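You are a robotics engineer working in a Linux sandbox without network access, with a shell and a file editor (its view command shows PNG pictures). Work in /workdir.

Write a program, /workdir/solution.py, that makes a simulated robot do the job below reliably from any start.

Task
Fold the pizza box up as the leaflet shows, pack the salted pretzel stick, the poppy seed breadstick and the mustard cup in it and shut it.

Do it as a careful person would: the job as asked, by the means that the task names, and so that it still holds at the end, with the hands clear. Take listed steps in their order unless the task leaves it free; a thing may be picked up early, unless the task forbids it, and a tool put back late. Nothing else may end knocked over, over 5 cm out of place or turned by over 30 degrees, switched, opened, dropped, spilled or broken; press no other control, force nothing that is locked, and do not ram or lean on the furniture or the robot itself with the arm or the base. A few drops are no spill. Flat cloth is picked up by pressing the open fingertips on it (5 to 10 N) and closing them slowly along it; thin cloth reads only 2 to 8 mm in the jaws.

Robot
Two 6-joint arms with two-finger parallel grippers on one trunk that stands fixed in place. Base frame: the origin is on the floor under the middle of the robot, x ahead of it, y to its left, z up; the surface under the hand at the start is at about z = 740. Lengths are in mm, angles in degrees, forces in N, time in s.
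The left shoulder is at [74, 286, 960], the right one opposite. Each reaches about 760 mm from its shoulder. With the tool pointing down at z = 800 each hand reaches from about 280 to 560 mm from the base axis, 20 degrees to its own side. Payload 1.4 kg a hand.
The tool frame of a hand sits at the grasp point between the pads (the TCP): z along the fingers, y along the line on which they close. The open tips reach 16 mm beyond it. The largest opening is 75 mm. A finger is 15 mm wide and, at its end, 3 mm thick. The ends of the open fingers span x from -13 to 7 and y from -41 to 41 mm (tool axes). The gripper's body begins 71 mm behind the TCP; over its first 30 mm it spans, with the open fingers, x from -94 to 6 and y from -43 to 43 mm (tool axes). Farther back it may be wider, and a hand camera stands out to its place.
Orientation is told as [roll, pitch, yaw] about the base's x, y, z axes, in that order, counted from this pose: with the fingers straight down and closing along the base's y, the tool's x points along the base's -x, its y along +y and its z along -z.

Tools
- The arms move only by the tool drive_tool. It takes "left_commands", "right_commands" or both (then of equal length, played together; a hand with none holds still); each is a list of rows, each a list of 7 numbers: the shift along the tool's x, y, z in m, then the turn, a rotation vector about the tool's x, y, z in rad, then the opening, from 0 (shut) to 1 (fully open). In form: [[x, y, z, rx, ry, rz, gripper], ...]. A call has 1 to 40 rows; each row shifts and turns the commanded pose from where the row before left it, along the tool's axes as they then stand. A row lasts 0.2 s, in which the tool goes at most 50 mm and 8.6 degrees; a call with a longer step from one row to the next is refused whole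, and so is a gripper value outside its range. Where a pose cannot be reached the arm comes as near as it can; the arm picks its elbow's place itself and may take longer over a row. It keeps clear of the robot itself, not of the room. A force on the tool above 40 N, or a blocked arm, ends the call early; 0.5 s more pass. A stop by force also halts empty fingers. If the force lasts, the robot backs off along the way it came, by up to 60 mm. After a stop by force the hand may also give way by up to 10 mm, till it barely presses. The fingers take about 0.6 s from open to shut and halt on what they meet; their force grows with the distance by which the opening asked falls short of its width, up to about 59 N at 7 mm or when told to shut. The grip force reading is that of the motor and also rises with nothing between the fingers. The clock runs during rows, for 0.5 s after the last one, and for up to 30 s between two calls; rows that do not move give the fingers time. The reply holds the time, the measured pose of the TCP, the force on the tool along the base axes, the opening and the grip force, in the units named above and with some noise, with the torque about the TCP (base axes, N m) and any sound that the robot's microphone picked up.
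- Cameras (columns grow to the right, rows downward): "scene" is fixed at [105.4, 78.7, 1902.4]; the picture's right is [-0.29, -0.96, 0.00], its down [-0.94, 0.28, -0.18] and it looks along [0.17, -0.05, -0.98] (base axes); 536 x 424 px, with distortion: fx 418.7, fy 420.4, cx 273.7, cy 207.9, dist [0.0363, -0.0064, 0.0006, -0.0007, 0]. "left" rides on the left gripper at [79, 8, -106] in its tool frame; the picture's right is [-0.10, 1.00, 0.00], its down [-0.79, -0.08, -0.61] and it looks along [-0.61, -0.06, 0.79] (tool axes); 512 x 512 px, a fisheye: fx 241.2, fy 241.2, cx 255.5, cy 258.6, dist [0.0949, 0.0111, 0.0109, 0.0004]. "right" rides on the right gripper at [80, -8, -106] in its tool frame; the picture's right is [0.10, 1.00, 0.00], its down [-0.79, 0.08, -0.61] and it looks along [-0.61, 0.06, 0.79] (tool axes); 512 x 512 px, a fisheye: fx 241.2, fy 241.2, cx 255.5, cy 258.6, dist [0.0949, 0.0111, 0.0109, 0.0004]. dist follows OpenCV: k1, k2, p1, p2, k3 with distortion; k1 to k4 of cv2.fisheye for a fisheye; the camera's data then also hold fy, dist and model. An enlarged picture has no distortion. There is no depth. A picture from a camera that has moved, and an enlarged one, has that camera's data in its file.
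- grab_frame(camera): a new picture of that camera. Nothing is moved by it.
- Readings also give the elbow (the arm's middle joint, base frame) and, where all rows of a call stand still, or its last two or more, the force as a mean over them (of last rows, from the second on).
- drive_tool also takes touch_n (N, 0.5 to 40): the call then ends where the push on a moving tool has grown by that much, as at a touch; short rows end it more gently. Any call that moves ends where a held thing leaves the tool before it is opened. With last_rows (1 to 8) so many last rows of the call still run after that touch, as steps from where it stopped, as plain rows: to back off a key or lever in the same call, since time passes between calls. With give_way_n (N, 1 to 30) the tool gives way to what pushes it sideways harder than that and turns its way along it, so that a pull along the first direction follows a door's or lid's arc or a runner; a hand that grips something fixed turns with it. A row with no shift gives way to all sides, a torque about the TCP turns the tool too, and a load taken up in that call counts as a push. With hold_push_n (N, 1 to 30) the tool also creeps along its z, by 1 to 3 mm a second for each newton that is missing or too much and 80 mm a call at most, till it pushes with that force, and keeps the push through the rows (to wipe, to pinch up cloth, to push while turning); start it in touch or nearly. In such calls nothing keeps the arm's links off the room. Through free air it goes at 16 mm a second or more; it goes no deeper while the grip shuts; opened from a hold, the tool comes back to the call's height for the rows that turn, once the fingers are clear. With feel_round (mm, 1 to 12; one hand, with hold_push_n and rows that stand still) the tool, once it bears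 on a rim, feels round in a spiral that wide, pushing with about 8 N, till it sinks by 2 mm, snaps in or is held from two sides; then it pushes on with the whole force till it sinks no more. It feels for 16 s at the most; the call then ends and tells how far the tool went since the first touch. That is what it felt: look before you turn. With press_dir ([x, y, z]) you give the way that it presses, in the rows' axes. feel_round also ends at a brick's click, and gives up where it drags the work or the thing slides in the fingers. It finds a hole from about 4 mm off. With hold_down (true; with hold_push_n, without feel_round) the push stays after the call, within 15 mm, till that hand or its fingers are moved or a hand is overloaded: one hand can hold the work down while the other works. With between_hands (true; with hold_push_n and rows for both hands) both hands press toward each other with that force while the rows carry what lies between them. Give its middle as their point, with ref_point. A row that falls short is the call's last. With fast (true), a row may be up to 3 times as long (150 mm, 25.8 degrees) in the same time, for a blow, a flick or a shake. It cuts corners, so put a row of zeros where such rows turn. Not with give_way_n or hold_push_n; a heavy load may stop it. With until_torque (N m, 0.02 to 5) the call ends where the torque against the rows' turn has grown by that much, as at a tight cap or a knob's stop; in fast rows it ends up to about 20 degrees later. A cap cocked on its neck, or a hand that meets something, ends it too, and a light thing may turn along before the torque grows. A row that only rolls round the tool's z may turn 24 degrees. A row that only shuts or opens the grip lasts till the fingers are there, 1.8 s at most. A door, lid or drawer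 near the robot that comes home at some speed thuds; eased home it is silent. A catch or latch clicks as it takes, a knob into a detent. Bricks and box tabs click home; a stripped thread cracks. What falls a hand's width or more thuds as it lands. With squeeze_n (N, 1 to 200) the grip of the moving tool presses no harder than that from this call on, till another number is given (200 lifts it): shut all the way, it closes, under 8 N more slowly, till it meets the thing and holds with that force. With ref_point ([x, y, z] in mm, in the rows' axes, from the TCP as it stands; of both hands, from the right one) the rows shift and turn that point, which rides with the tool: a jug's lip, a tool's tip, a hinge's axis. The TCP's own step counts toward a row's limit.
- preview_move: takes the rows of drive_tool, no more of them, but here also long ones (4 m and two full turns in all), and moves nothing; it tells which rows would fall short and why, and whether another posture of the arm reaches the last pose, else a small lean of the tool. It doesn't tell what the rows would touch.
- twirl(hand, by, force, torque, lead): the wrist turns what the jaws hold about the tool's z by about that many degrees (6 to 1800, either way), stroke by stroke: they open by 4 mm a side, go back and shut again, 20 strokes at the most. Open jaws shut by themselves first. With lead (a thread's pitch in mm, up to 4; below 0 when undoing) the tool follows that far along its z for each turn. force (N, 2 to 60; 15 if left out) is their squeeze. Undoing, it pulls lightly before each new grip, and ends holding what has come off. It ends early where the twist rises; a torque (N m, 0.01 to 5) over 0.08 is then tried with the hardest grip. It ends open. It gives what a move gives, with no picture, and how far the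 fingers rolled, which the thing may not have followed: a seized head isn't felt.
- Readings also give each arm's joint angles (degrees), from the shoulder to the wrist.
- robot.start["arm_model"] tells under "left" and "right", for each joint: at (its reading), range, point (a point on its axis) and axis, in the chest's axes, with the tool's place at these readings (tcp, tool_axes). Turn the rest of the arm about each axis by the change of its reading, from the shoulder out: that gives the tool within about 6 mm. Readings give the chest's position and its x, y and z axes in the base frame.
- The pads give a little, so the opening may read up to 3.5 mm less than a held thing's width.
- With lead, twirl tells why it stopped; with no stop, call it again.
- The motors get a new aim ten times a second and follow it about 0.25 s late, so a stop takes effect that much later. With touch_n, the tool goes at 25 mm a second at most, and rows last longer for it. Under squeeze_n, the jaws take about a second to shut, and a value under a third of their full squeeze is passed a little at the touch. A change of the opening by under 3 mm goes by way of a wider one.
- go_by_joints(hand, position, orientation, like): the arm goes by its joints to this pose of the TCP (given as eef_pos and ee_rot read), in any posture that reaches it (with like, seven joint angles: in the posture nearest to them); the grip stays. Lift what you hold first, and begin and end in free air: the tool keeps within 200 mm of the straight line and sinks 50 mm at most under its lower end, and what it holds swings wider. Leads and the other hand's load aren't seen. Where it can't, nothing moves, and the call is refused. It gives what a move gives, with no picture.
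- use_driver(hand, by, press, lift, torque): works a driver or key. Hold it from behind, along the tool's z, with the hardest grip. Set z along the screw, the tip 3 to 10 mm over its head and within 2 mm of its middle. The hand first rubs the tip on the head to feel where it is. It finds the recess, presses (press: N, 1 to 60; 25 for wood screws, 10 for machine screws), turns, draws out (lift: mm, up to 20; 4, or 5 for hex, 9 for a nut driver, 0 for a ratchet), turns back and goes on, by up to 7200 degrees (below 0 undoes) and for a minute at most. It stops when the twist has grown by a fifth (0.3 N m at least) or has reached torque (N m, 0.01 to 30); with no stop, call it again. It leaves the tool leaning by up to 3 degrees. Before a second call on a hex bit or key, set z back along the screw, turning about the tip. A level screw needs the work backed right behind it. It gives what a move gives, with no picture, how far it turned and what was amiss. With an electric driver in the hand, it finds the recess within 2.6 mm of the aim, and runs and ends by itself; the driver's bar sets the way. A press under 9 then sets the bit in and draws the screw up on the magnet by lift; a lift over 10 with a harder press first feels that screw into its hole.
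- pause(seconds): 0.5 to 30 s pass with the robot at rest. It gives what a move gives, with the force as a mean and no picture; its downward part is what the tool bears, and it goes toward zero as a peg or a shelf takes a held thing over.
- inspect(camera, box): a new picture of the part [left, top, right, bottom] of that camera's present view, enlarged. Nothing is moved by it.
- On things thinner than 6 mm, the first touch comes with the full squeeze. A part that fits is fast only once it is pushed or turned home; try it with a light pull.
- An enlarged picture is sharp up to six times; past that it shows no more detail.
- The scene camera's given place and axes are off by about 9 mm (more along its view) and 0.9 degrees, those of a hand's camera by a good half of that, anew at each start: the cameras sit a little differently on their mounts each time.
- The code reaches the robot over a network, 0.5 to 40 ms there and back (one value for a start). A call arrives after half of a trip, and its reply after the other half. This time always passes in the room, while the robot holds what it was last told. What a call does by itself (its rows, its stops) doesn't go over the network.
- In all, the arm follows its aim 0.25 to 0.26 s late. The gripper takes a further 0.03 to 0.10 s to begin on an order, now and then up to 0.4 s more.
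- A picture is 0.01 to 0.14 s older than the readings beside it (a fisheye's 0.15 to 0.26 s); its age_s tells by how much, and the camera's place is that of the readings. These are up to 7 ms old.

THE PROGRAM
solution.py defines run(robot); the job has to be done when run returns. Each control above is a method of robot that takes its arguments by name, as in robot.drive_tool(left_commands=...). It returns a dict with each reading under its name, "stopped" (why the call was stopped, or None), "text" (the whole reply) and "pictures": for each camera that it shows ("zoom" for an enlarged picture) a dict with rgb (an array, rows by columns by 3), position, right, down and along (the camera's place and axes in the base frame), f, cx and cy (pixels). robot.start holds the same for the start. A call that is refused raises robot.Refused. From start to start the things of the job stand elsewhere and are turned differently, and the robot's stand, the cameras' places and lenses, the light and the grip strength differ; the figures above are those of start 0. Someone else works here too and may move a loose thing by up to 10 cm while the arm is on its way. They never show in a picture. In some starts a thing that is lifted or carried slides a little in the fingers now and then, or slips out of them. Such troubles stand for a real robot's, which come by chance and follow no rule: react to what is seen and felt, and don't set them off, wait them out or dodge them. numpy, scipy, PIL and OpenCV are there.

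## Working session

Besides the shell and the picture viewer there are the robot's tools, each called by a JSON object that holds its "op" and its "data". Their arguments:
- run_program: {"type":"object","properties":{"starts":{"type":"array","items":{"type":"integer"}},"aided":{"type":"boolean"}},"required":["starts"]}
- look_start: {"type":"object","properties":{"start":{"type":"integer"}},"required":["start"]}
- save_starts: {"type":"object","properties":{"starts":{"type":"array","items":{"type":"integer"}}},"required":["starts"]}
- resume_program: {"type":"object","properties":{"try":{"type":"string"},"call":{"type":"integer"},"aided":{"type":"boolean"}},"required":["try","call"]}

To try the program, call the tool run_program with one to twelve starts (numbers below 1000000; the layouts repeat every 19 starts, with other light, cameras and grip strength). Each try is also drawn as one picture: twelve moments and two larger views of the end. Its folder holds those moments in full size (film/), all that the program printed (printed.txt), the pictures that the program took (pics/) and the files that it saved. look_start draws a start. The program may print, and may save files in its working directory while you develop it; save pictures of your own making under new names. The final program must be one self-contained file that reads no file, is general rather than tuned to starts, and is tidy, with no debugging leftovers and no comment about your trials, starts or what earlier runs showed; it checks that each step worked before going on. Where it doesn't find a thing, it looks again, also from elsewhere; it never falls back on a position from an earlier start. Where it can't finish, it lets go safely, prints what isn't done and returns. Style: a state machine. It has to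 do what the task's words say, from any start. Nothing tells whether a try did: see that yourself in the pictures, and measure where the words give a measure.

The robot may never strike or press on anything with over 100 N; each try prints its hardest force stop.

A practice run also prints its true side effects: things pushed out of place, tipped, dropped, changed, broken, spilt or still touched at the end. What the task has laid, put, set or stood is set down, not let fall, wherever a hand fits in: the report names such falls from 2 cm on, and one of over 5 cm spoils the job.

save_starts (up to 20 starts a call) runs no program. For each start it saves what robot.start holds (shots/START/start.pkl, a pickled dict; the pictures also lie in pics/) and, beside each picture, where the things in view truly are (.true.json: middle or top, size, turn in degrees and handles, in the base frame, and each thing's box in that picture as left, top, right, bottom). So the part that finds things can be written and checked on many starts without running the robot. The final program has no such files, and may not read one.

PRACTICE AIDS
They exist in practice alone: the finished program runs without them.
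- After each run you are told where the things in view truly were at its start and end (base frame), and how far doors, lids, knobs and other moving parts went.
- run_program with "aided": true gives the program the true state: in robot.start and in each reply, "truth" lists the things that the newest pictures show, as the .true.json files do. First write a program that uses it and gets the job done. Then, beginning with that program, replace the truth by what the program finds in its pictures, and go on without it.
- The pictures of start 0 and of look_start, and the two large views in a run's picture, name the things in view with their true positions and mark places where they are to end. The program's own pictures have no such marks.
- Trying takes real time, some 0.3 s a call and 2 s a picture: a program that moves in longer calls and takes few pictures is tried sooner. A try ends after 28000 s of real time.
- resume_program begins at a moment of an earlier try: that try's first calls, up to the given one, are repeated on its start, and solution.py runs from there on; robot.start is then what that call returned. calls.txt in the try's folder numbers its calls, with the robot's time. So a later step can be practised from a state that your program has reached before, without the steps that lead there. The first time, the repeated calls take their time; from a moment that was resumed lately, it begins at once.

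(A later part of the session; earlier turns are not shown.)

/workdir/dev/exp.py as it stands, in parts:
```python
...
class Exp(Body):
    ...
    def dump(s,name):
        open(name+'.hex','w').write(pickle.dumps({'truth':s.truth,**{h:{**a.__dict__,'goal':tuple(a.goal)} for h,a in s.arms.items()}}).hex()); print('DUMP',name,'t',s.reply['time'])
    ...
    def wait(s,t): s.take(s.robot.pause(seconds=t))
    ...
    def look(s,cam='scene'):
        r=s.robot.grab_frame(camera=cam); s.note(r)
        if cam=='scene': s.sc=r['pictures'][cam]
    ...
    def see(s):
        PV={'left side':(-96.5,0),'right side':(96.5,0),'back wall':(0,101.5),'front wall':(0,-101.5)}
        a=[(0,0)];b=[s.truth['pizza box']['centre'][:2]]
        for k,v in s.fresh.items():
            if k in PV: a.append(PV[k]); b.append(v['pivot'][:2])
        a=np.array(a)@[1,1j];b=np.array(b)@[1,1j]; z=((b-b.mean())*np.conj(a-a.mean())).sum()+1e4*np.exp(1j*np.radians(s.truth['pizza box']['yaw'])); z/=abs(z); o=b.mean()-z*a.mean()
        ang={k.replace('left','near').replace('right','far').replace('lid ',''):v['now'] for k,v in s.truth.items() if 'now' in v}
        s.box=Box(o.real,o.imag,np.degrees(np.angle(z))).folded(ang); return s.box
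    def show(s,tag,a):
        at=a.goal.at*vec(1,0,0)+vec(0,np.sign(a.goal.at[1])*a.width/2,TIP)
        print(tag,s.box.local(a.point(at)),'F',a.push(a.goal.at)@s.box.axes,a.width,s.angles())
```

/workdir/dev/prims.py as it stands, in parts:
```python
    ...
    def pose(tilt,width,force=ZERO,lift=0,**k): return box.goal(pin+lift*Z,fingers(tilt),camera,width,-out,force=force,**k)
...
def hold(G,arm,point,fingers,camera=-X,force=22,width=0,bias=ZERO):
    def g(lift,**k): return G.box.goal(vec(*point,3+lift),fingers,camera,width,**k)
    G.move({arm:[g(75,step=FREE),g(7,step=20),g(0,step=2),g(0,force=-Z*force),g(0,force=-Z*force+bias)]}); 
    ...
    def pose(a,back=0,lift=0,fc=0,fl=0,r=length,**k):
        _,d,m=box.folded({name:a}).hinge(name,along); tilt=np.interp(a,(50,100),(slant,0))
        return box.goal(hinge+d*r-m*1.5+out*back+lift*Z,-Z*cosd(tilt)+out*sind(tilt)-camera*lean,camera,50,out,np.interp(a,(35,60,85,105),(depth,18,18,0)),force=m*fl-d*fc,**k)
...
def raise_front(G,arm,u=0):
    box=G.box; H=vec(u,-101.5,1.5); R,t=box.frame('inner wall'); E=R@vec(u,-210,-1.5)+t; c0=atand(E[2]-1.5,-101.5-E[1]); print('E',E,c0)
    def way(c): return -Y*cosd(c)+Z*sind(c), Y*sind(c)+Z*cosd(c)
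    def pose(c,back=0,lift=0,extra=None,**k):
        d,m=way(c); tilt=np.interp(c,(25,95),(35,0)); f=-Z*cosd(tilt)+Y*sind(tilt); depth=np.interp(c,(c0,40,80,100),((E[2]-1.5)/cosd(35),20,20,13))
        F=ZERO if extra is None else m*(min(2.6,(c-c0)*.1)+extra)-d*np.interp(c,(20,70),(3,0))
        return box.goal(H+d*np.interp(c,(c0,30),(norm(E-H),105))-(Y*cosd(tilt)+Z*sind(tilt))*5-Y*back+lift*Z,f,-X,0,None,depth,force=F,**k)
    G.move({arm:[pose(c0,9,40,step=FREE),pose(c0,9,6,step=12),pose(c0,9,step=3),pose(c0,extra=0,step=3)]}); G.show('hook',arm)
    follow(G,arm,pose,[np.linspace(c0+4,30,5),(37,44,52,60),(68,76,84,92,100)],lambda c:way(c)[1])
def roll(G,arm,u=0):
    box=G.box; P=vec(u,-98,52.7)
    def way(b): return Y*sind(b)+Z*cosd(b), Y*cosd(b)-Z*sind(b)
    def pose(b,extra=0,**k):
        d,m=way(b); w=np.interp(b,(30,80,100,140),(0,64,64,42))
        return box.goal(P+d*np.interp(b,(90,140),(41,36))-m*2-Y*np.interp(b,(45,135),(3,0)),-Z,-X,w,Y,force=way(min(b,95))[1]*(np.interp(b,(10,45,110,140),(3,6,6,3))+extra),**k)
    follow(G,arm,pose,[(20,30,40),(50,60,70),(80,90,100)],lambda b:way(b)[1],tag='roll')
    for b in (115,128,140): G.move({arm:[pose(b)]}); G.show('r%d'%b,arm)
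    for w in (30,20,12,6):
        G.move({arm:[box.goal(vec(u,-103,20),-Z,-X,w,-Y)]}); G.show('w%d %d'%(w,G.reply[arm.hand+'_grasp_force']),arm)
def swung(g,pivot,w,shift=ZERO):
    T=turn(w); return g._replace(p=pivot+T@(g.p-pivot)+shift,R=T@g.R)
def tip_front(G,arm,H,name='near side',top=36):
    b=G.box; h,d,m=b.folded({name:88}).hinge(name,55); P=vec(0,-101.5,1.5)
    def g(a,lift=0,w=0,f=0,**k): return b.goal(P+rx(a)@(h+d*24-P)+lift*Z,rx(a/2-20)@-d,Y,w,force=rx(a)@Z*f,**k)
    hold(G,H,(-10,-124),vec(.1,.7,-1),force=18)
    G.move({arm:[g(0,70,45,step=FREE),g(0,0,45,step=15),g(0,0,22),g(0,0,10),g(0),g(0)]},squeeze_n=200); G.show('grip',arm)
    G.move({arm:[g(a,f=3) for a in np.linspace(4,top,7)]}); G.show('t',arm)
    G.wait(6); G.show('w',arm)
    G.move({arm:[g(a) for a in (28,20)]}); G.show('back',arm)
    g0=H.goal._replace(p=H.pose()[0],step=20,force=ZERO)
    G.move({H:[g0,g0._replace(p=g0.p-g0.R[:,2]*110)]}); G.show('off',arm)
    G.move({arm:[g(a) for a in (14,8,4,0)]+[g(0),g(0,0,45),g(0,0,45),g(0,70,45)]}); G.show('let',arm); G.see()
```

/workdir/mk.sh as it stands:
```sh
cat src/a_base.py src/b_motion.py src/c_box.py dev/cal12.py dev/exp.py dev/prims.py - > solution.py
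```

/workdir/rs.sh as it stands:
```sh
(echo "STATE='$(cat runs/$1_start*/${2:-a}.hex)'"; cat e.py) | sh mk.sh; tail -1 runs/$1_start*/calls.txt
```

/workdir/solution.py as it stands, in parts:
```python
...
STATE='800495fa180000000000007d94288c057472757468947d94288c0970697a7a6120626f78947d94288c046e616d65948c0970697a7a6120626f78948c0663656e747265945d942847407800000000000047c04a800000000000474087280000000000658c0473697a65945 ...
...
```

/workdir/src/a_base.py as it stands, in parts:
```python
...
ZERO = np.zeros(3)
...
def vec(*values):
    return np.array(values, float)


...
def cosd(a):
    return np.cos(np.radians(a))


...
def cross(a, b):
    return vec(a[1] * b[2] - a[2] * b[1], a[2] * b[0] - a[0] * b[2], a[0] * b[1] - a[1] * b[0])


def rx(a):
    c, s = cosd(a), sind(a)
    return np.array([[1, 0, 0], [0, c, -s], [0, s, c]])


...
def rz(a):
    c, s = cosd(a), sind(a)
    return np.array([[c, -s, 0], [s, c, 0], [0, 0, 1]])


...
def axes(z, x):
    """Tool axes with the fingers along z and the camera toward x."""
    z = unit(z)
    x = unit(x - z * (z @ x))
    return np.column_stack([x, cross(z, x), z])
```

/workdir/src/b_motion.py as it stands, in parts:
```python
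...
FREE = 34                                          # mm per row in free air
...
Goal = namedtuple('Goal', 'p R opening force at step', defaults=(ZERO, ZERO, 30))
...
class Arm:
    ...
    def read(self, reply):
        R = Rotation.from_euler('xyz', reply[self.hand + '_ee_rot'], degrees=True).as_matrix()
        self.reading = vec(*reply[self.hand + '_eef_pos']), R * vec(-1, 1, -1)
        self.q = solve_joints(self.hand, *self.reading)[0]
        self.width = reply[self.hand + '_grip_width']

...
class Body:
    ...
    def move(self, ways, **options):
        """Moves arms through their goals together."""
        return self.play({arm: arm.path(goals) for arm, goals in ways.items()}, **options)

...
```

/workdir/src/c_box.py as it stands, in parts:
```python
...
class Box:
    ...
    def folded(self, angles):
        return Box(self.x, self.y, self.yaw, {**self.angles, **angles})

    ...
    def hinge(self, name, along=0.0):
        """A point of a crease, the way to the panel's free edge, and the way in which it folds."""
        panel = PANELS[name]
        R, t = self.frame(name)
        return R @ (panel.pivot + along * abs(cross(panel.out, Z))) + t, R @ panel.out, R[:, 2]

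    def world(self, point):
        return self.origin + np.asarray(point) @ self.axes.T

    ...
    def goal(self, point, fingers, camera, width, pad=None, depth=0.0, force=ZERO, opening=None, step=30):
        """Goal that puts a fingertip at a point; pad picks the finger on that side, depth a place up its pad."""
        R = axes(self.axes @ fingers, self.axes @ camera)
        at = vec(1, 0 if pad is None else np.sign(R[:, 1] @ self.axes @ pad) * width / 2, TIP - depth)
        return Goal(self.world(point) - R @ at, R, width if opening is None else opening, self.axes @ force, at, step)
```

View /workdir/m.png

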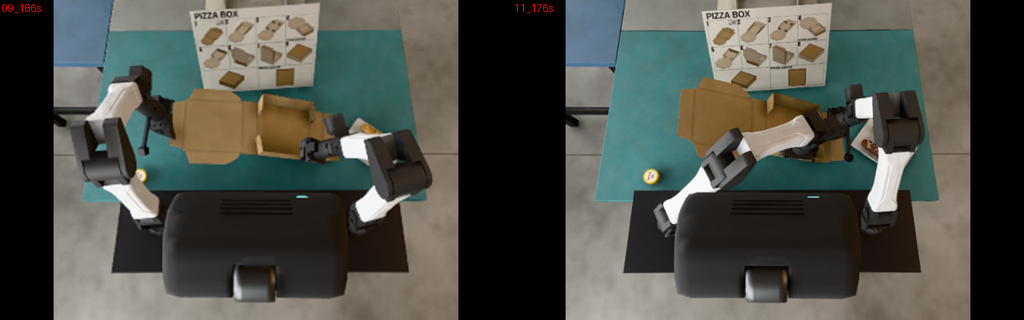

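```bash
cd /workdir && python3 - <<'E'
s=open('dev/prims.py').read()
s=s[:s.index('def tip_front')]
s+='''def park(hand):
    s=1 if hand=='left' else -1
    return Goal(vec(230,s*480,1000),axes(-Z,rz(s*30)@-X),75,step=FREE)
def tip_front(G,arm,name='near side',top=52):
    b=G.box; h,d,m=b.folded({name:88}).hinge(name,-62)
    def g(lift,w,**k): return b.goal(h+d*16+lift*Z,-d-Y*.1,-Y,w,**k)
    G.move({arm:[g(70,45,step=FREE),g(0,45,step=15),g(0,22),g(0,10),g(0,0),g(0,0)]},squeeze_n=200); G.show('grip',arm)
    P=b.world(vec(0,-101.5,0)); U=cross(b.axes[:,1],Z)
    def t(a): return swung(g(0,0),P,U*a,Z*min(6,a))
    for a in (15,30,42,top): G.move({arm:[t(a)]}); G.show('t%d'%a,arm)
    G.wait(3); G.show('w',arm)
    G.move({arm:[t(a) for a in (40,30,20,10,5,0)]}); G.show('back',arm)
    G.move({arm:[g(0,45),g(0,45),g(70,45)]}); G.show('let',arm); G.see()
'''
s=s.replace("pose(c0,9,40,step=FREE),pose(c0,9,6,step=12),pose(c0,9,step=3),pose(c0,extra=0,step=3)","pose(c0,40,45,step=FREE),pose(c0,12,step=12),pose(c0,extra=0,step=4)")
s=s.replace("depth=np.interp(c,(c0,40,80,100),((E[2]-1.5)/cosd(35),20,20,13))","depth=np.interp(c,(c0,40,80,100),(min(20,(E[2]-5)/cosd(35)),20,20,13))")
open('dev/prims.py','w').write(s)
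E
cat > e.py <<'E'
def run(robot):
    G=Exp(robot,STATE); R=G.R; L=G.L
    G.move({L:[park('left')]}); G.look(); G.see()
    tip_front(G,R)
    hold(G,L,(-10,55),vec(.1,-.4,-1),bias=-2*Y); G.look('right'); G.see()
    G.dump('b')
    raise_front(G,R); G.dump('c')
    roll(G,R)
    G.look('right'); G.dump('a')
E
sh rs.sh 049
```

```text
131 163.1 s inspect
```

{"op": "resume_program", "data": {"try": "049_start12", "call": 131, "aided": true}}

```text
start 12: the program ran to its end; ended at 219 s after 52 calls; force stops 0; side effects: snack box is still touched; picture: runs/054_start12/film.png
truly, at the start (base frame, mm): pizza box middle [417.0, -61.0, 741.0], turned 6.0 degrees; salted pretzel stick middle [316.0, -386.0, 766.0], turned 55.0 degrees; pizza box inside top [417.0, -59.0, 743.0], turned 6.0 degrees; poppy seed breadstick middle [372.0, -429.0, 766.0], turned 50.0 degrees; mustard cup middle [230.0, 421.0, 755.0], turned 170.0 degrees; pizza box left front ear middle [309.0, -200.0, 741.0], turned to -0.0 degrees (shut 90.0, open 0.0); pizza box inner wall middle [436.0, -245.0, 741.0], turned to 0.0 degrees (shut 90.0, open 0.0); pizza box wall top middle [433.0, -217.0, 741.0], turned to -0.0 degrees (shut 90.0, open 0.0); pizza box front wall middle [430.0, -188.0, 741.0], turned to -0.0 degrees (shut 90.0, open 0.0); white serving board middle [344.0, -408.0, 746.0], turned -37.0 degrees; pizza box lid flap middle [381.0, 304.0, 741.0], turned to 0.0 degrees (shut 90.0, open 0.0); pizza box left side middle [296.0, -73.0, 741.0], turned to 0.0 degrees (shut 90.0, open 0.0); pizza box left lid wing middle [281.0, 179.0, 741.0], turned to 0.0 degrees (shut 90.0, open 0.0); pizza box right front ear middle [551.0, -176.0, 741.0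], turned to -0.0 degrees (shut 90.0, open 0.0); pizza box lid middle [393.0, 187.0, 741.0], turned to 0.0 degrees (shut 90.0, open 0.0); pizza box left back ear middle [283.0, 53.0, 741.0], turned to 0.0 degrees (shut 90.0, open 0.0)
truly, at the end (base frame, mm): pizza box middle [386.0, -53.0, 741.0], turned 0.0 degrees; salted pretzel stick middle [316.0, -386.0, 766.0], turned 55.0 degrees; pizza box inside top [386.0, -51.0, 743.0], turned 0.0 degrees; poppy seed breadstick middle [372.0, -429.0, 766.0], turned 50.0 degrees; mustard cup middle [230.0, 421.0, 755.0], turned 170.0 degrees; pizza box front wall middle [385.0, -180.0, 741.0], turned to -0.0 degrees (shut 90.0, open 0.0); pizza box wall top middle [385.0, -209.0, 742.0], turned to 0.8 degrees (shut 90.0, open 0.0); pizza box back wall middle [387.0, 74.0, 741.0], turned to 0.1 degrees (shut 90.0, open 0.0); pizza box left front ear middle [313.0, -156.0, 772.0], turned to 80.6 degrees (shut 90.0, open 0.0); pizza box left back ear middle [314.0, 51.0, 771.0], turned to 80.2 degrees (shut 90.0, open 0.0); pizza box right front ear middle [459.0, -153.0, 773.0], turned to 87.6 degrees (shut 90.0, open 0.0); pizza box inner wall middle [385.0, -238.0, 742.0], turned to 0.9 degrees (shut 90.0, open 0.0); pizza box right back ear middle [462.0, 46.0, 773.0], turned to 86.1 degrees (shut 90.0, open 0.0); pizza box left side middle [285.0, -52.0, 767.0], turned to 80.0 degrees (shut 90.0, open 0.0); pizza box right side middle [489.0, -54.0, 766.0], turned to 76.9 degrees (shut 90.0, open 0.0); pizza box lid middle [388.0, 196.0, 742.0], turned to -0.1 degrees (shut 90.0, open 0.0)
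truly, parts that move: pizza box left front ear turns from 90 (shut) to 0 (open) degrees: -0 at the start, -0 to 81 on the way, 80.6 at the end; pizza box inner wall turns from 90 (shut) to 0 (open) degrees: 0 at the start, 0 to 3.6 on the way, 0.9 at the end; pizza box wall top turns from 90 (shut) to 0 (open) degrees: -0 at the start, -0 to 4.1 on the way, 0.8 at the end; pizza box front wall turns from 90 (shut) to 0 (open) degrees: -0 at the start, -0 to 7.8 on the way, -0 at the end; pizza box lid flap turns from 90 (shut) to 0 (open) degrees: 0 at the start, 0 to 0 on the way, 0 at the end; pizza box left side turns from 90 (shut) to 0 (open) degrees: 0 at the start, 0 to 87.7 on the way, 80 at the end; pizza box left lid wing turns from 90 (shut) to 0 (open) degrees: 0 at the start, 0 to 0.1 on the way, 0.1 at the end; pizza box right front ear turns from 90 (shut) to 0 (open) degrees: -0 at the start, -0 to 88.2 on the way, 87.6 at the end
grip [-96.2 -62.7  16.1] F [-0.1 -0.  -0.2] 2.7 |385 -54 741 0 0 lbe=80 lfe=81 ls=87 rbe=86 rfe=88 rs=77
t15 [-96.4 -69.9  33. ] F [ 0.1  0.4 -1.4] 2.7 |384 -59 772 1 12 bw=-3 fw=5 in=2 top=2
t30 [-96.  -78.7  40.7] F [-0.1  0.6 -0.3] 2.7 |384 -69 786 1 18 fw=7 top=4
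t42 [-95.5 -86.2  45.1] F [-0.2  0.4  0.5] 2.9 |385 -80 794 0 20
t52 [-96.4 -92.2  47.4] F [-0.6 -1.4  3.1] 2.7 |385 -87 797 0 21 in=4
w [-96.8 -92.3  47. ] F [-0.6 -1.4  3.3] 2.7 |384 -87 797 0 21
back [-96.1 -60.4  19.4] F [ 0.1 -0.3 -1. ] 2.9 |386 -53 743 0 1 bw=1 fw=0 in=1 top=1
let [-97.3 -61.9  88.9] F [ 0.1 -0.2 -0.8] 44.5 |386 -53 742 -1 0 ls=80
DUMP b t 197.8
E [   0.  -210.     2.5] 0.5465176307532216
hook [  -5.2 -202.1    5.9] F [ 0.  -0.6  1.3] 0.0 |386 -53 741 0 0
30 lag -13 +0.0 [  -2.4 -173.8   47.4] F [ 0.  -0.2  0.4] 0.0 |386 -53 741 0 0
60 lag -13 +0.0 [  -0.7 -139.6   78.1] F [ 0.1 -0.2  0. ] 0.0 |386 -53 741 0 0
100 lag -13 +0.0 [  0.7 -74.   91.1] F [0.3 0.  0.4] 0.0 |386 -53 741 0 0
DUMP c t 208.1
roll40 lag -23 +0.0 [  1.3 -51.7  78.2] F [ 0.3 -0.2  1.1] 12.9 |386 -53 741 0 0
roll70 lag -14 +0.0 [ -1.1 -56.7  55.4] F [0.  0.  0.9] 50.7 |386 -53 741 0 0
roll100 lag -17 +0.0 [ -6.  -71.1  32.2] F [ 0.2  0.2 -0. ] 63.8 |386 -53 741 0 0
r115 [ -4.4 -73.1  23.2] F [0.2 0.2 0.3] 55.9 |386 -53 741 0 0
r128 [ -4.2 -75.   19.6] F [0.1 0.  0.8] 48.8 |386 -53 741 0 0
r140 [ -3.9 -79.1  18. ] F [0.2 0.1 0.3] 41.8 |386 -53 741 0 0
w30 0 [   0.6 -101.7   18.3] F [ 0.1 -0.1  0.2] 29.8 |386 -53 741 0 0
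w20 0 [  -3.  -103.5   16.7] F [ 0.3 -0.   1.6] 19.8 |386 -53 741 0 0
w12 0 [  -1.5 -102.7   19.1] F [ 0.1 -0.1  0.6] 11.8 |386 -53 741 0 0
w6 0 [  -1.3 -101.5   19.7] F [ 0.1 -0.3  0.4] 5.5 |386 -53 741 0 0
DUMP a t 219.3
```

```bash
cd /workdir && python3 - <<'E'
s=open('dev/prims.py').read()
s=s[:s.index('def tip_front')]
s+='''def tip_front(G,arm,name='near front ear',top=50):
    b=G.box; h,d,m=b.folded({'near side':88,name:88}).hinge(name,-96.5-17)
    def g(lift,w,**k): return b.goal(h+d*26+lift*Z,-Z,-d,w,**k)
    G.move({arm:[g(70,45,step=FREE),g(0,45,step=15),g(0,22),g(0,10),g(0,0),g(0,0)]},squeeze_n=200); G.show('grip',arm)
    P=b.world(vec(0,-101.5,0)); U=cross(b.axes[:,1],Z)
    def t(a): return swung(g(0,0),P,U*a,Z*min(3,a))
    for a in (30,top): G.move({arm:[t(a)]}); G.show('t%d'%a,arm)
    G.wait(3)
    G.move({arm:[t(a) for a in (40,30,20,10,5,0)]}); G.show('back',arm)
    G.move({arm:[g(0,18),g(0,18),g(70,18)]}); G.show('let',arm); G.see()
'''
open('dev/prims.py','w').write(s)
E
sed -i "s/^    tip_front(G,R)/    tip_front(G,R)\n    if G.box.angles['front wall']<12: return/" e.py
sh rs.sh 049
```

```text
131 163.1 s inspect
```

{"op": "resume_program", "data": {"try": "049_start12", "call": 131, "aided": true}}

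```text
start 12: the program ran to its end; ended at 181 s after 14 calls; force stops 0; side effects: none; picture: runs/055_start12/film.png
truly, at the start (base frame, mm): pizza box middle [417.0, -61.0, 741.0], turned 6.0 degrees; salted pretzel stick middle [316.0, -386.0, 766.0], turned 55.0 degrees; pizza box inside top [417.0, -59.0, 743.0], turned 6.0 degrees; poppy seed breadstick middle [372.0, -429.0, 766.0], turned 50.0 degrees; mustard cup middle [230.0, 421.0, 755.0], turned 170.0 degrees; pizza box left front ear middle [309.0, -200.0, 741.0], turned to -0.0 degrees (shut 90.0, open 0.0); pizza box inner wall middle [436.0, -245.0, 741.0], turned to 0.0 degrees (shut 90.0, open 0.0); pizza box wall top middle [433.0, -217.0, 741.0], turned to -0.0 degrees (shut 90.0, open 0.0); pizza box front wall middle [430.0, -188.0, 741.0], turned to -0.0 degrees (shut 90.0, open 0.0); white serving board middle [344.0, -408.0, 746.0], turned -37.0 degrees; pizza box lid flap middle [381.0, 304.0, 741.0], turned to 0.0 degrees (shut 90.0, open 0.0); pizza box left side middle [296.0, -73.0, 741.0], turned to 0.0 degrees (shut 90.0, open 0.0); pizza box left lid wing middle [281.0, 179.0, 741.0], turned to 0.0 degrees (shut 90.0, open 0.0); pizza box right front ear middle [551.0, -176.0, 741.0], turned to -0.0 degrees (shut 90.0, open 0.0); pizza box lid middle [393.0, 187.0, 741.0], turned to 0.0 degrees (shut 90.0, open 0.0); pizza box left back ear middle [283.0, 53.0, 741.0], turned to 0.0 degrees (shut 90.0, open 0.0)
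truly, at the end (base frame, mm): pizza box middle [379.0, -43.0, 741.0], turned 4.0 degrees; salted pretzel stick middle [316.0, -386.0, 766.0], turned 55.0 degrees; pizza box inside top [379.0, -41.0, 743.0], turned 4.0 degrees; poppy seed breadstick middle [372.0, -429.0, 766.0], turned 50.0 degrees; mustard cup middle [230.0, 421.0, 755.0], turned 170.0 degrees; pizza box left front ear middle [303.0, -154.0, 777.0], turned to 74.0 degrees (shut 90.0, open 0.0); pizza box front wall middle [387.0, -170.0, 742.0], turned to 0.6 degrees (shut 90.0, open 0.0); pizza box left side middle [271.0, -49.0, 764.0], turned to 62.7 degrees (shut 90.0, open 0.0); pizza box wall top middle [389.0, -199.0, 742.0], turned to 0.4 degrees (shut 90.0, open 0.0); pizza box inner wall middle [391.0, -227.0, 743.0], turned to 0.2 degrees (shut 90.0, open 0.0); pizza box right front ear middle [459.0, -137.0, 773.0], turned to 87.8 degrees (shut 90.0, open 0.0); pizza box left back ear middle [290.0, 55.0, 777.0], turned to 80.3 degrees (shut 90.0, open 0.0); pizza box right side middle [481.0, -36.0, 767.0], turned to 76.9 degrees (shut 90.0, open 0.0); pizza box right back ear middle [448.0, 62.0, 773.0], turned to 86.2 degrees (shut 90.0, open 0.0); pizza box back wall middle [372.0, 84.0, 741.0], turned to -0.0 degrees (shut 90.0, open 0.0); white serving board middle [344.0, -408.0, 746.0], turned -37.0 degrees
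truly, parts that move: pizza box left front ear turns from 90 (shut) to 0 (open) degrees: -0 at the start, -0 to 88.6 on the way, 74 at the end; pizza box inner wall turns from 90 (shut) to 0 (open) degrees: 0 at the start, 0 to 0.2 on the way, 0.2 at the end; pizza box wall top turns from 90 (shut) to 0 (open) degrees: -0 at the start, -0 to 0.4 on the way, 0.4 at the end; pizza box front wall turns from 90 (shut) to 0 (open) degrees: -0 at the start, -0 to 6.5 on the way, 0.6 at the end; pizza box lid flap turns from 90 (shut) to 0 (open) degrees: 0 at the start, 0 to 0 on the way, 0 at the end; pizza box left side turns from 90 (shut) to 0 (open) degrees: 0 at the start, 0 to 70.8 on the way, 62.7 at the end; pizza box left lid wing turns from 90 (shut) to 0 (open) degrees: 0 at the start, 0 to 0.1 on the way, 0.1 at the end; pizza box right front ear turns from 90 (shut) to 0 (open) degrees: -0 at the start, -0 to 88.2 on the way, 87.8 at the end
grip [ -75.4 -100.    16.6] F [ 0.5 -0.1  1.8] 2.3 |383 -54 742 0 0 lbe=80 lfe=89 ls=71 rbe=86 rfe=88 rs=77
t30 [ -57.7 -115.6   16. ] F [-1.8  0.4  3. ] 2.3 |314 -23 747 41 3 bw=-3 fw=3 lfe=42 ls=56
t50 [ -50.8 -119.3   15.6] F [-2.8  0.4  0.7] 2.3 |324 -21 765 42 9 fw=6 lbe=77 lfe=34 ls=42
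back [-78.3 -94.1  21.5] F [ 1.1 -1.  -1.7] 2.3 |379 -43 742 4 0 bw=0 fw=1 lbe=80 lfe=85 ls=62
let [-73.3 -98.   91.6] F [ 0.2 -0.3 -0.7] 18.2 |379 -43 741 4 0 lfe=74
```

```bash
cd /workdir; python3 - <<'E'
s=open('dev/prims.py').read()
s=s[:s.index('def tip_front')]
s+='''def tip_front(G,arm,H,name='near side',top=38):
    b=G.box; h,d,m=b.folded({name:88}).hinge(name,55); P=vec(0,-101.5,1.5)
    def g(a,lift=0,w=0,f=0,**k): return b.goal(P+rx(a)@(h+d*24-P)+lift*Z,rx(a-30)@-d,Y,w,force=rx(a)@Z*f,**k)
    hold(G,H,(-5,-124),vec(.05,.75,-1),force=18)
    G.move({arm:[g(0,70,45,step=FREE),g(0,0,45,step=15),g(0,0,22),g(0,0,10),g(0),g(0)]},squeeze_n=200); G.show('grip',arm)
    G.move({arm:[g(a,f=3) for a in np.linspace(4,top,7)]}); G.show('t',arm)
    G.wait(6)
    G.move({arm:[g(a) for a in (28,20)]})
    g0=H.goal._replace(p=H.pose()[0],step=20,force=ZERO)
    G.move({H:[g0,g0._replace(p=g0.p-g0.R[:,2]*120)]})
    G.move({arm:[g(a) for a in (14,8,4,0)]+[g(0),g(0,0,45),g(0,0,45),g(0,70,45)]}); G.show('let',arm); G.see()
'''
open('dev/prims.py','w').write(s)
E
sed -i "s/tip_front(G,R)/tip_front(G,L,R)/; s/G.move({L:\[park('left')\]}); //" e.py
sh rs.sh 049
```

```text
131 163.1 s inspect
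```

{"op": "resume_program", "data": {"try": "049_start12", "call": 131, "aided": true}}

```text
start 12: the program ran to its end; ended at 217 s after 52 calls; force stops 0; side effects: snack box is still touched; snack box inner is still touched; picture: runs/056_start12/film.png
truly, at the start (base frame, mm): pizza box middle [417.0, -61.0, 741.0], turned 6.0 degrees; salted pretzel stick middle [316.0, -386.0, 766.0], turned 55.0 degrees; pizza box inside top [417.0, -59.0, 743.0], turned 6.0 degrees; poppy seed breadstick middle [372.0, -429.0, 766.0], turned 50.0 degrees; mustard cup middle [230.0, 421.0, 755.0], turned 170.0 degrees; pizza box left front ear middle [309.0, -200.0, 741.0], turned to -0.0 degrees (shut 90.0, open 0.0); pizza box inner wall middle [436.0, -245.0, 741.0], turned to 0.0 degrees (shut 90.0, open 0.0); pizza box wall top middle [433.0, -217.0, 741.0], turned to -0.0 degrees (shut 90.0, open 0.0); pizza box front wall middle [430.0, -188.0, 741.0], turned to -0.0 degrees (shut 90.0, open 0.0); white serving board middle [344.0, -408.0, 746.0], turned -37.0 degrees; pizza box lid flap middle [381.0, 304.0, 741.0], turned to 0.0 degrees (shut 90.0, open 0.0); pizza box left side middle [296.0, -73.0, 741.0], turned to 0.0 degrees (shut 90.0, open 0.0); pizza box left lid wing middle [281.0, 179.0, 741.0], turned to 0.0 degrees (shut 90.0, open 0.0); pizza box right front ear middle [551.0, -176.0, 741.0], turned to -0.0 degrees (shut 90.0, open 0.0); pizza box lid middle [393.0, 187.0, 741.0], turned to 0.0 degrees (shut 90.0, open 0.0); pizza box left back ear middle [283.0, 53.0, 741.0], turned to 0.0 degrees (shut 90.0, open 0.0)
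truly, at the end (base frame, mm): pizza box middle [383.0, -57.0, 741.0], turned 0.0 degrees; salted pretzel stick middle [316.0, -386.0, 766.0], turned 55.0 degrees; pizza box inside top [383.0, -55.0, 743.0], turned 0.0 degrees; poppy seed breadstick middle [372.0, -429.0, 766.0], turned 50.0 degrees; mustard cup middle [230.0, 421.0, 755.0], turned 170.0 degrees; pizza box inner wall middle [383.0, -123.0, 798.0], turned to 25.9 degrees (shut 90.0, open 0.0); pizza box wall top middle [383.0, -151.0, 794.0], turned to 54.5 degrees (shut 90.0, open 0.0); pizza box front wall middle [383.0, -156.0, 767.0], turned to 95.1 degrees (shut 90.0, open 0.0); pizza box back wall middle [383.0, 70.0, 741.0], turned to 0.1 degrees (shut 90.0, open 0.0); pizza box left back ear middle [309.0, 46.0, 772.0], turned to 80.3 degrees (shut 90.0, open 0.0); pizza box right front ear middle [462.0, -137.0, 771.0], turned to 128.3 degrees (shut 90.0, open 0.0); pizza box left front ear middle [304.0, -137.0, 771.0], turned to 128.6 degrees (shut 90.0, open 0.0); pizza box right back ear middle [456.0, 43.0, 772.0], turned to 86.4 degrees (shut 90.0, open 0.0); pizza box left side middle [282.0, -57.0, 767.0], turned to 79.3 degrees (shut 90.0, open 0.0); pizza box right side middle [484.0, -57.0, 767.0], turned to 79.4 degrees (shut 90.0, open 0.0); pizza box lid middle [383.0, 192.0, 742.0], turned to -0.1 degrees (shut 90.0, open 0.0)
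truly, parts that move: pizza box left front ear turns from 90 (shut) to 0 (open) degrees: -0 at the start, -0 to 128.9 on the way, 128.6 at the end; pizza box inner wall turns from 90 (shut) to 0 (open) degrees: 0 at the start, 0 to 34 on the way, 25.9 at the end; pizza box wall top turns from 90 (shut) to 0 (open) degrees: -0 at the start, -0 to 54.5 on the way, 54.5 at the end; pizza box front wall turns from 90 (shut) to 0 (open) degrees: -0 at the start, -0 to 96.2 on the way, 95.1 at the end; pizza box lid flap turns from 90 (shut) to 0 (open) degrees: 0 at the start, 0 to 0 on the way, 0 at the end; pizza box left side turns from 90 (shut) to 0 (open) degrees: 0 at the start, 0 to 87.9 on the way, 79.3 at the end; pizza box left lid wing turns from 90 (shut) to 0 (open) degrees: 0 at the start, 0 to 0.1 on the way, 0.1 at the end; pizza box right front ear turns from 90 (shut) to 0 (open) degrees: -0 at the start, -0 to 129.6 on the way, 128.3 at the end
grip [-98.9  56.   21.8] F [-0.6  1.5  3. ] 2.1 |382 -53 742 0 0 lbe=80 lfe=81 ls=88 rbe=86 rfe=88 rs=77
t [-98.    9.7 115.6] F [-0.  -2.1  2.8] 2.1 |383 -75 805 0 38 bw=-3 fw=38 lfe=83
let [-97.2  55.   97.6] F [ 0.2 -0.6 -1.3] 44.6 |383 -57 742 0 0 bw=0 fw=19 lfe=81 ls=80
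DUMP b t 194.8
E [   0.  -204.6   35.4] 18.219222749008072
hook [  -3.4 -195.3   16.4] F [ 0.1  2.8 -1.3] 0.0 |383 -57 741 0 0
30 lag -1 +0.0 [  -3.4 -187.    36.7] F [ 0.4  3.4 -1.2] 0.0 |383 -57 741 0 0 fw=28 in=3 top=3
60 lag -6 +0.0 [  -2.9 -147.5   76.4] F [ 0.3  1.5 -0.1] 0.0 |383 -57 741 0 0 fw=57 in=7 top=8
100 lag 1 +0.0 [ -2.4 -90.6  90.6] F [ 0.2  2.9 -0. ] 0.0 |383 -57 741 0 0 fw=93 lfe=102 ls=78 rfe=101
DUMP c t 202.0
roll40 lag -5 +0.0 [ -2.5 -70.4  83.6] F [ 0.4  3.2 -2.4] 12.7 |383 -57 741 0 0 fw=96 in=14 lfe=120 ls=76 rfe=120 top=26
roll70 lag 0 +0.0 [ -1.1 -54.4  70.4] F [ 0.5  1.  -6.1] 51.7 |383 -57 741 0 0 rfe=122 top=51
roll100 lag 18 +0.0 [ -1.2 -52.2  65.5] F [  0.4  -0.3 -13.1] 63.6 |383 -57 741 0 0 in=24 lfe=122 top=48
roll100 lag 18 +0.8 [ -1.4 -51.8  64.9] F [  0.5  -0.4 -13.9] 63.6 |383 -57 741 0 0 in=26 rfe=124
roll100 lag 17 +1.6 [ -1.5 -51.9  63.9] F [  0.4  -0.5 -14.1] 63.6 |383 -57 741 0 0
r115 [ -1.5 -51.1  62.2] F [  0.6  -0.4 -15.3] 55.7 |383 -57 741 0 0 in=31 lfe=124 ls=78
r128 [ -1.6 -51.3  60.9] F [  0.7  -0.5 -16.4] 48.8 |383 -57 741 0 0 in=33 rfe=126
r140 [ -1.5 -51.8  60.6] F [  1.   -0.9 -17. ] 42.6 |383 -57 741 0 0 rs=79
w30 6 [ -2.2 -90.1  57. ] F [  0.9  -1.2 -17.8] 31.0 |383 -57 741 0 0 in=31 lfe=128 rfe=130 top=50
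w20 4 [ -0.7 -87.7  57.9] F [  1.   -1.3 -17.5] 20.7 |383 -57 741 0 0 in=27 top=53
w12 2 [ -0.4 -84.2  58. ] F [  1.1  -1.7 -17.1] 12.3 |383 -57 741 0 0
w6 2 [ -0.1 -82.7  58. ] F [  1.2  -1.8 -17.1] 7.4 |383 -57 741 0 0 rfe=128
DUMP a t 216.7
```

```bash
cd /workdir; python3 - <<'E'
s=open('dev/prims.py').read()
i=s.index('def roll'); j=s.index('def swung')
s=s[:i]+s[j:]+'''def roll(G,arm,u=0):
    box=G.box
    def pose(fw,top,inn,N=0,off=0,w=0,r=42,**k):
        h,d,m=box.folded({'front wall':fw,'wall top':top,'inner wall':inn}).hinge('inner wall',u)
        return box.goal(h+d*r-m*(1.5+off)-Y*np.interp(fw+top+inn,(135,225),(3,0)),-Z,-X,w,Y,force=np.maximum(m,vec(0,0,-1))*N,**k)
    G.move({arm:[pose(95,12,8,3,step=9),pose(95,26,14,4,step=9),pose(95,42,16,5.5,step=9),pose(95,50,24,8,step=9)]}); G.show('p1',arm)
    G.wait(6)
    G.move({arm:[pose(85,42,18,1),pose(70,35,14),pose(52,28,10,off=6),pose(52,28,10,off=6,w=62),pose(52,28,10,off=6,w=62)]}); G.show('back',arm)
    for st in [(70,36,15,.8),(80,44,20,1.7),(84,52,28,3),(85,62,38,4.5),(86,72,52,5),(87,78,64,5)]:
        G.move({arm:[pose(*st,w=np.interp(sum(st[:3]),(185,230),(58,44)),r=np.interp(sum(st[:3]),(160,230),(42,36)),step=9)]}); G.show('r%d'%(sum(st[:3])-90),arm)
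    for w in (30,18,6):
        G.move({arm:[box.goal(vec(u,-103,20),-Z,-X,w,-Y)]*2}); G.show('w%d %d'%(w,G.reply[arm.hand+'_grasp_force']),arm)
    G.move({arm:[box.goal(vec(u,-98,z),-Z,-X,40) for z in (20,20,90)]}); G.show('out',arm)
'''
s=s.replace("(68,76,84,92,100)]","(68,76,84,92,98)]")
open('dev/prims.py','w').write(s)
E
cat > e.py <<'E'
def run(robot):
    G=Exp(robot,STATE); R=G.R; L=G.L
    roll(G,R)
    G.look('right'); G.dump('a')
E
grep -n "202.0" runs/056_start12/calls.txt; sh rs.sh 056 c
```

```text
156:156 202.0 s drive_tool
183 216.7 s grab_frame
```

{"op": "resume_program", "data": {"try": "056_start12", "call": 156, "aided": true}}

```text
start 12: the program ran to its end; ended at 226 s after 26 calls; force stops 0; side effects: snack box is still touched; picture: runs/057_start12/film.png
truly, at the start (base frame, mm): pizza box middle [417.0, -61.0, 741.0], turned 6.0 degrees; salted pretzel stick middle [316.0, -386.0, 766.0], turned 55.0 degrees; pizza box inside top [417.0, -59.0, 743.0], turned 6.0 degrees; poppy seed breadstick middle [372.0, -429.0, 766.0], turned 50.0 degrees; mustard cup middle [230.0, 421.0, 755.0], turned 170.0 degrees; pizza box left front ear middle [309.0, -200.0, 741.0], turned to -0.0 degrees (shut 90.0, open 0.0); pizza box inner wall middle [436.0, -245.0, 741.0], turned to 0.0 degrees (shut 90.0, open 0.0); pizza box wall top middle [433.0, -217.0, 741.0], turned to -0.0 degrees (shut 90.0, open 0.0); pizza box front wall middle [430.0, -188.0, 741.0], turned to -0.0 degrees (shut 90.0, open 0.0); white serving board middle [344.0, -408.0, 746.0], turned -37.0 degrees; pizza box lid flap middle [381.0, 304.0, 741.0], turned to 0.0 degrees (shut 90.0, open 0.0); pizza box left side middle [296.0, -73.0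, 741.0], turned to 0.0 degrees (shut 90.0, open 0.0); pizza box left lid wing middle [281.0, 179.0, 741.0], turned to 0.0 degrees (shut 90.0, open 0.0); pizza box right front ear middle [551.0, -176.0, 741.0], turned to -0.0 degrees (shut 90.0, open 0.0); pizza box lid middle [393.0, 187.0, 741.0], turned to 0.0 degrees (shut 90.0, open 0.0); pizza box left back ear middle [283.0, 53.0, 741.0], turned to 0.0 degrees (shut 90.0, open 0.0)
truly, at the end (base frame, mm): pizza box middle [383.0, -57.0, 741.0], turned 0.0 degrees; salted pretzel stick middle [316.0, -386.0, 766.0], turned 55.0 degrees; pizza box inside top [383.0, -55.0, 743.0], turned 0.0 degrees; poppy seed breadstick middle [372.0, -429.0, 766.0], turned 50.0 degrees; mustard cup middle [230.0, 421.0, 755.0], turned 170.0 degrees; pizza box inner wall middle [383.0, -171.0, 808.0], turned to 46.8 degrees (shut 90.0, open 0.0); pizza box wall top middle [383.0, -188.0, 787.0], turned to 32.1 degrees (shut 90.0, open 0.0); pizza box back wall middle [383.0, 71.0, 741.0], turned to 0.2 degrees (shut 90.0, open 0.0); pizza box left back ear middle [310.0, 46.0, 771.0], turned to 80.3 degrees (shut 90.0, open 0.0); pizza box front wall middle [383.0, -173.0, 762.0], turned to 54.4 degrees (shut 90.0, open 0.0); pizza box right back ear middle [454.0, 43.0, 771.0], turned to 86.3 degrees (shut 90.0, open 0.0); pizza box right front ear middle [454.0, -156.0, 771.0], turned to 88.2 degrees (shut 90.0, open 0.0); pizza box left front ear middle [311.0, -159.0, 772.0], turned to 81.1 degrees (shut 90.0, open 0.0); pizza box left side middle [282.0, -57.0, 767.0], turned to 80.0 degrees (shut 90.0, open 0.0); pizza box right side middle [483.0, -57.0, 767.0], turned to 82.3 degrees (shut 90.0, open 0.0); pizza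 box lid middle [383.0, 193.0, 742.0], turned to -0.2 degrees (shut 90.0, open 0.0)
truly, parts that move: pizza box left front ear turns from 90 (shut) to 0 (open) degrees: -0 at the start, -0 to 121.5 on the way, 81.1 at the end; pizza box inner wall turns from 90 (shut) to 0 (open) degrees: 0 at the start, 0 to 90.4 on the way, 46.8 at the end; pizza box wall top turns from 90 (shut) to 0 (open) degrees: -0 at the start, -0 to 59.5 on the way, 32.1 at the end; pizza box front wall turns from 90 (shut) to 0 (open) degrees: -0 at the start, -0 to 95.6 on the way, 54.4 at the end; pizza box lid flap turns from 90 (shut) to 0 (open) degrees: 0 at the start, 0 to 0 on the way, 0 at the end; pizza box left side turns from 90 (shut) to 0 (open) degrees: 0 at the start, 0 to 87.9 on the way, 80 at the end; pizza box left lid wing turns from 90 (shut) to 0 (open) degrees: 0 at the start, 0 to 0.1 on the way, 0.1 at the end; pizza box right front ear turns from 90 (shut) to 0 (open) degrees: -0 at the start, -0 to 122.2 on the way, 88.2 at the end
p1 [ -2.  -55.1  66.2] F [ 0.1  1.9 -8.1] 0.0 |383 -57 741 0 0 fw=96 in=15 lbe=80 lfe=120 ls=77 rbe=86 rfe=121 rs=77 top=54
back [   0.  -147.5   89.4] F [-0.   0.4  0.4] 61.8 |383 -57 741 0 0 fw=54 in=2 lfe=81 rfe=88 top=31
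r31 [  0.8 -98.7  92.8] F [ 0.   0.6 -0.7] 57.6 |383 -57 741 0 0 fw=76 lfe=86 top=36
r54 [  0.5 -74.3  83.3] F [ 0.   0.6 -1.2] 57.6 |383 -57 741 0 0 fw=90 in=4 lfe=98 rfe=97 top=40
r74 [  0.7 -64.5  72. ] F [-0.   1.1 -4.2] 57.6 |383 -57 741 0 0 fw=92 in=9 lfe=105 ls=79 rfe=104 rs=80 top=53
r95 [  0.6 -60.7  62.4] F [ 0.1  0.4 -8.1] 57.6 |383 -57 741 0 0 in=18 lfe=107 ls=82 rfe=107 rs=82 top=60
r120 [  0.5 -60.8  56.4] F [  0.3   0.6 -12.5] 50.2 |383 -57 741 0 0 in=37 top=53
r139 [  0.9 -62.1  54.6] F [  0.5   0.4 -15. ] 44.1 |383 -57 741 0 0 in=41 ls=84 rs=84
w30 8 [  0.5 -98.7  52.8] F [  0.5  -0.2 -15.9] 31.9 |383 -57 741 0 0 in=48 rfe=105 top=50
w18 13 [   0.7 -100.    52.7] F [  0.5  -0.  -15.6] 21.1 |383 -57 741 0 0 in=76 lfe=102 rfe=101 top=33
w6 26 [   0.9 -102.4   52.5] F [  0.5   0.4 -15.8] 12.0 |383 -57 741 0 0 fw=89 in=90 lfe=91 rfe=91 top=40
out [ -1.2 -97.8  91. ] F [ 0.1 -0.  -0.4] 40.1 |383 -57 741 0 0 fw=54 in=47 lfe=81 ls=80 rfe=88 rs=82 top=32
DUMP a t 225.5
```

```bash
cd /workdir && python3 - <<'E'
s=open('dev/prims.py').read()
s=s[:s.index('def roll')]+'''def roll(G,arm,u=0):
    box=G.box
    def pose(v,z,w,tilt,fv,fz): return box.goal(vec(u,v,z),rx(tilt)@-Z,-X,w,Y,force=vec(0,fv,fz),step=7)
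    G.move({arm:[pose(-84,91,0,0,3,-1),pose(-70,84,0,0,3,-2.5),pose(-60,73,45,8,1,-5),pose(-58,64,60,15,-1,-8)]}); G.show('p1',arm)
    for st in [(-64,56,54,15,-4,-9),(-68,48,48,15,-5,-8),(-71,39,42,12,-4,-6),(-76,29,34,8,-3,-4),(-83,22,24,3,-1,-3),(-88,20,15,0,0,-2),(-98,20,0,0,0,-2)]:
        G.move({arm:[pose(*st)]*2}); G.show('z%d %d'%(st[1],G.reply[arm.hand+'_grasp_force']),arm)
    G.move({arm:[box.goal(vec(u,-98,z),-Z,-X,40) for z in (20,20,90)]}); G.show('out',arm)
'''
open('dev/prims.py','w').write(s)
E
sh rs.sh 056 c
```

```text
183 216.7 s grab_frame
```

{"op": "resume_program", "data": {"try": "056_start12", "call": 156, "aided": true}}

```text
start 12: the program ran to its end; ended at 214 s after 19 calls; force stops 0; side effects: snack box is still touched; snack box inner is still touched; picture: runs/058_start12/film.png
truly, at the start (base frame, mm): pizza box middle [417.0, -61.0, 741.0], turned 6.0 degrees; salted pretzel stick middle [316.0, -386.0, 766.0], turned 55.0 degrees; pizza box inside top [417.0, -59.0, 743.0], turned 6.0 degrees; poppy seed breadstick middle [372.0, -429.0, 766.0], turned 50.0 degrees; mustard cup middle [230.0, 421.0, 755.0], turned 170.0 degrees; pizza box left front ear middle [309.0, -200.0, 741.0], turned to -0.0 degrees (shut 90.0, open 0.0); pizza box inner wall middle [436.0, -245.0, 741.0], turned to 0.0 degrees (shut 90.0, open 0.0); pizza box wall top middle [433.0, -217.0, 741.0], turned to -0.0 degrees (shut 90.0, open 0.0); pizza box front wall middle [430.0, -188.0, 741.0], turned to -0.0 degrees (shut 90.0, open 0.0); white serving board middle [344.0, -408.0, 746.0], turned -37.0 degrees; pizza box lid flap middle [381.0, 304.0, 741.0], turned to 0.0 degrees (shut 90.0, open 0.0); pizza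 box left side middle [296.0, -73.0, 741.0], turned to 0.0 degrees (shut 90.0, open 0.0); pizza box left lid wing middle [281.0, 179.0, 741.0], turned to 0.0 degrees (shut 90.0, open 0.0); pizza box right front ear middle [551.0, -176.0, 741.0], turned to -0.0 degrees (shut 90.0, open 0.0); pizza box lid middle [393.0, 187.0, 741.0], turned to 0.0 degrees (shut 90.0, open 0.0); pizza box left back ear middle [283.0, 53.0, 741.0], turned to 0.0 degrees (shut 90.0, open 0.0)
truly, at the end (base frame, mm): pizza box middle [383.0, -57.0, 741.0], turned 0.0 degrees; salted pretzel stick middle [316.0, -386.0, 766.0], turned 55.0 degrees; pizza box inside top [383.0, -55.0, 743.0], turned 0.0 degrees; poppy seed breadstick middle [372.0, -429.0, 766.0], turned 50.0 degrees; mustard cup middle [230.0, 421.0, 755.0], turned 170.0 degrees; pizza box inner wall middle [383.0, -150.0, 816.0], turned to 12.3 degrees (shut 90.0, open 0.0); pizza box wall top middle [383.0, -168.0, 794.0], turned to 42.6 degrees (shut 90.0, open 0.0); pizza box back wall middle [383.0, 71.0, 742.0], turned to 0.2 degrees (shut 90.0, open 0.0); pizza box left back ear middle [310.0, 46.0, 771.0], turned to 80.3 degrees (shut 90.0, open 0.0); pizza box front wall middle [383.0, -164.0, 767.0], turned to 76.8 degrees (shut 90.0, open 0.0); pizza box right back ear middle [454.0, 44.0, 771.0], turned to 86.3 degrees (shut 90.0, open 0.0); pizza box right front ear middle [454.0, -156.0, 771.0], turned to 88.3 degrees (shut 90.0, open 0.0); pizza box left front ear middle [311.0, -157.0, 772.0], turned to 86.6 degrees (shut 90.0, open 0.0); pizza box left side middle [282.0, -57.0, 767.0], turned to 80.3 degrees (shut 90.0, open 0.0); pizza box right side middle [483.0, -56.0, 767.0], turned to 82.3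 degrees (shut 90.0, open 0.0); pizza box lid middle [383.0, 193.0, 742.0], turned to -0.2 degrees (shut 90.0, open 0.0)
truly, parts that move: pizza box left front ear turns from 90 (shut) to 0 (open) degrees: -0 at the start, -0 to 123.6 on the way, 86.6 at the end; pizza box inner wall turns from 90 (shut) to 0 (open) degrees: 0 at the start, 0 to 27.7 on the way, 12.3 at the end; pizza box wall top turns from 90 (shut) to 0 (open) degrees: -0 at the start, -0 to 70.7 on the way, 42.6 at the end; pizza box front wall turns from 90 (shut) to 0 (open) degrees: -0 at the start, -0 to 96.1 on the way, 76.8 at the end; pizza box lid flap turns from 90 (shut) to 0 (open) degrees: 0 at the start, 0 to 0 on the way, 0 at the end; pizza box left side turns from 90 (shut) to 0 (open) degrees: 0 at the start, 0 to 84.5 on the way, 80.3 at the end; pizza box left lid wing turns from 90 (shut) to 0 (open) degrees: 0 at the start, 0 to 0 on the way, 0 at the end; pizza box right front ear turns from 90 (shut) to 0 (open) degrees: -0 at the start, -0 to 124.4 on the way, 88.3 at the end
p1 [ -0.5 -53.9  66.4] F [ 0.1 -1.1 -9.5] 60.8 |383 -57 741 0 0 fw=96 in=19 lbe=80 lfe=121 ls=76 rbe=86 rfe=123 rs=76 top=51
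z56 3 [ -0.5 -56.4  62.1] F [  0.4  -4.9 -10.5] 54.5 |383 -57 741 0 0 fw=93 in=21 ls=79 rfe=121 rs=79 top=58
z48 4 [ -0.5 -58.2  60.7] F [  0.4  -5.4 -12.1] 48.8 |383 -57 741 0 0 fw=91 in=23 lfe=119 ls=81 top=61
z39 5 [ -0.3 -59.3  57.9] F [  0.5  -3.6 -13.8] 42.9 |383 -57 741 0 0 lfe=123 ls=83 rfe=123 rs=83
z29 8 [ -0.7 -64.2  56.3] F [  0.5  -1.7 -16.5] 35.9 |383 -57 741 0 0 fw=93 in=28
z22 2 [ -0.3 -73.2  56.4] F [  0.6   0.2 -18.8] 24.5 |383 -57 741 0 0 in=25 top=63
z20 1 [  0.  -78.9  56.9] F [  0.6   0.7 -19.5] 15.6 |383 -57 741 0 0 in=21 rfe=121 top=66
z20 38 [  1.4 -87.2  56.5] F [  0.8  -0.1 -19.2] 0.0 |383 -57 741 0 0 in=14 lfe=120 rfe=119 rs=85 top=71
out [  -0.2 -102.1   92.8] F [-0.1  0.8 -1.6] 39.9 |383 -57 741 0 0 fw=77 in=12 lfe=87 ls=80 rfe=88 rs=82 top=43
DUMP a t 213.8
```

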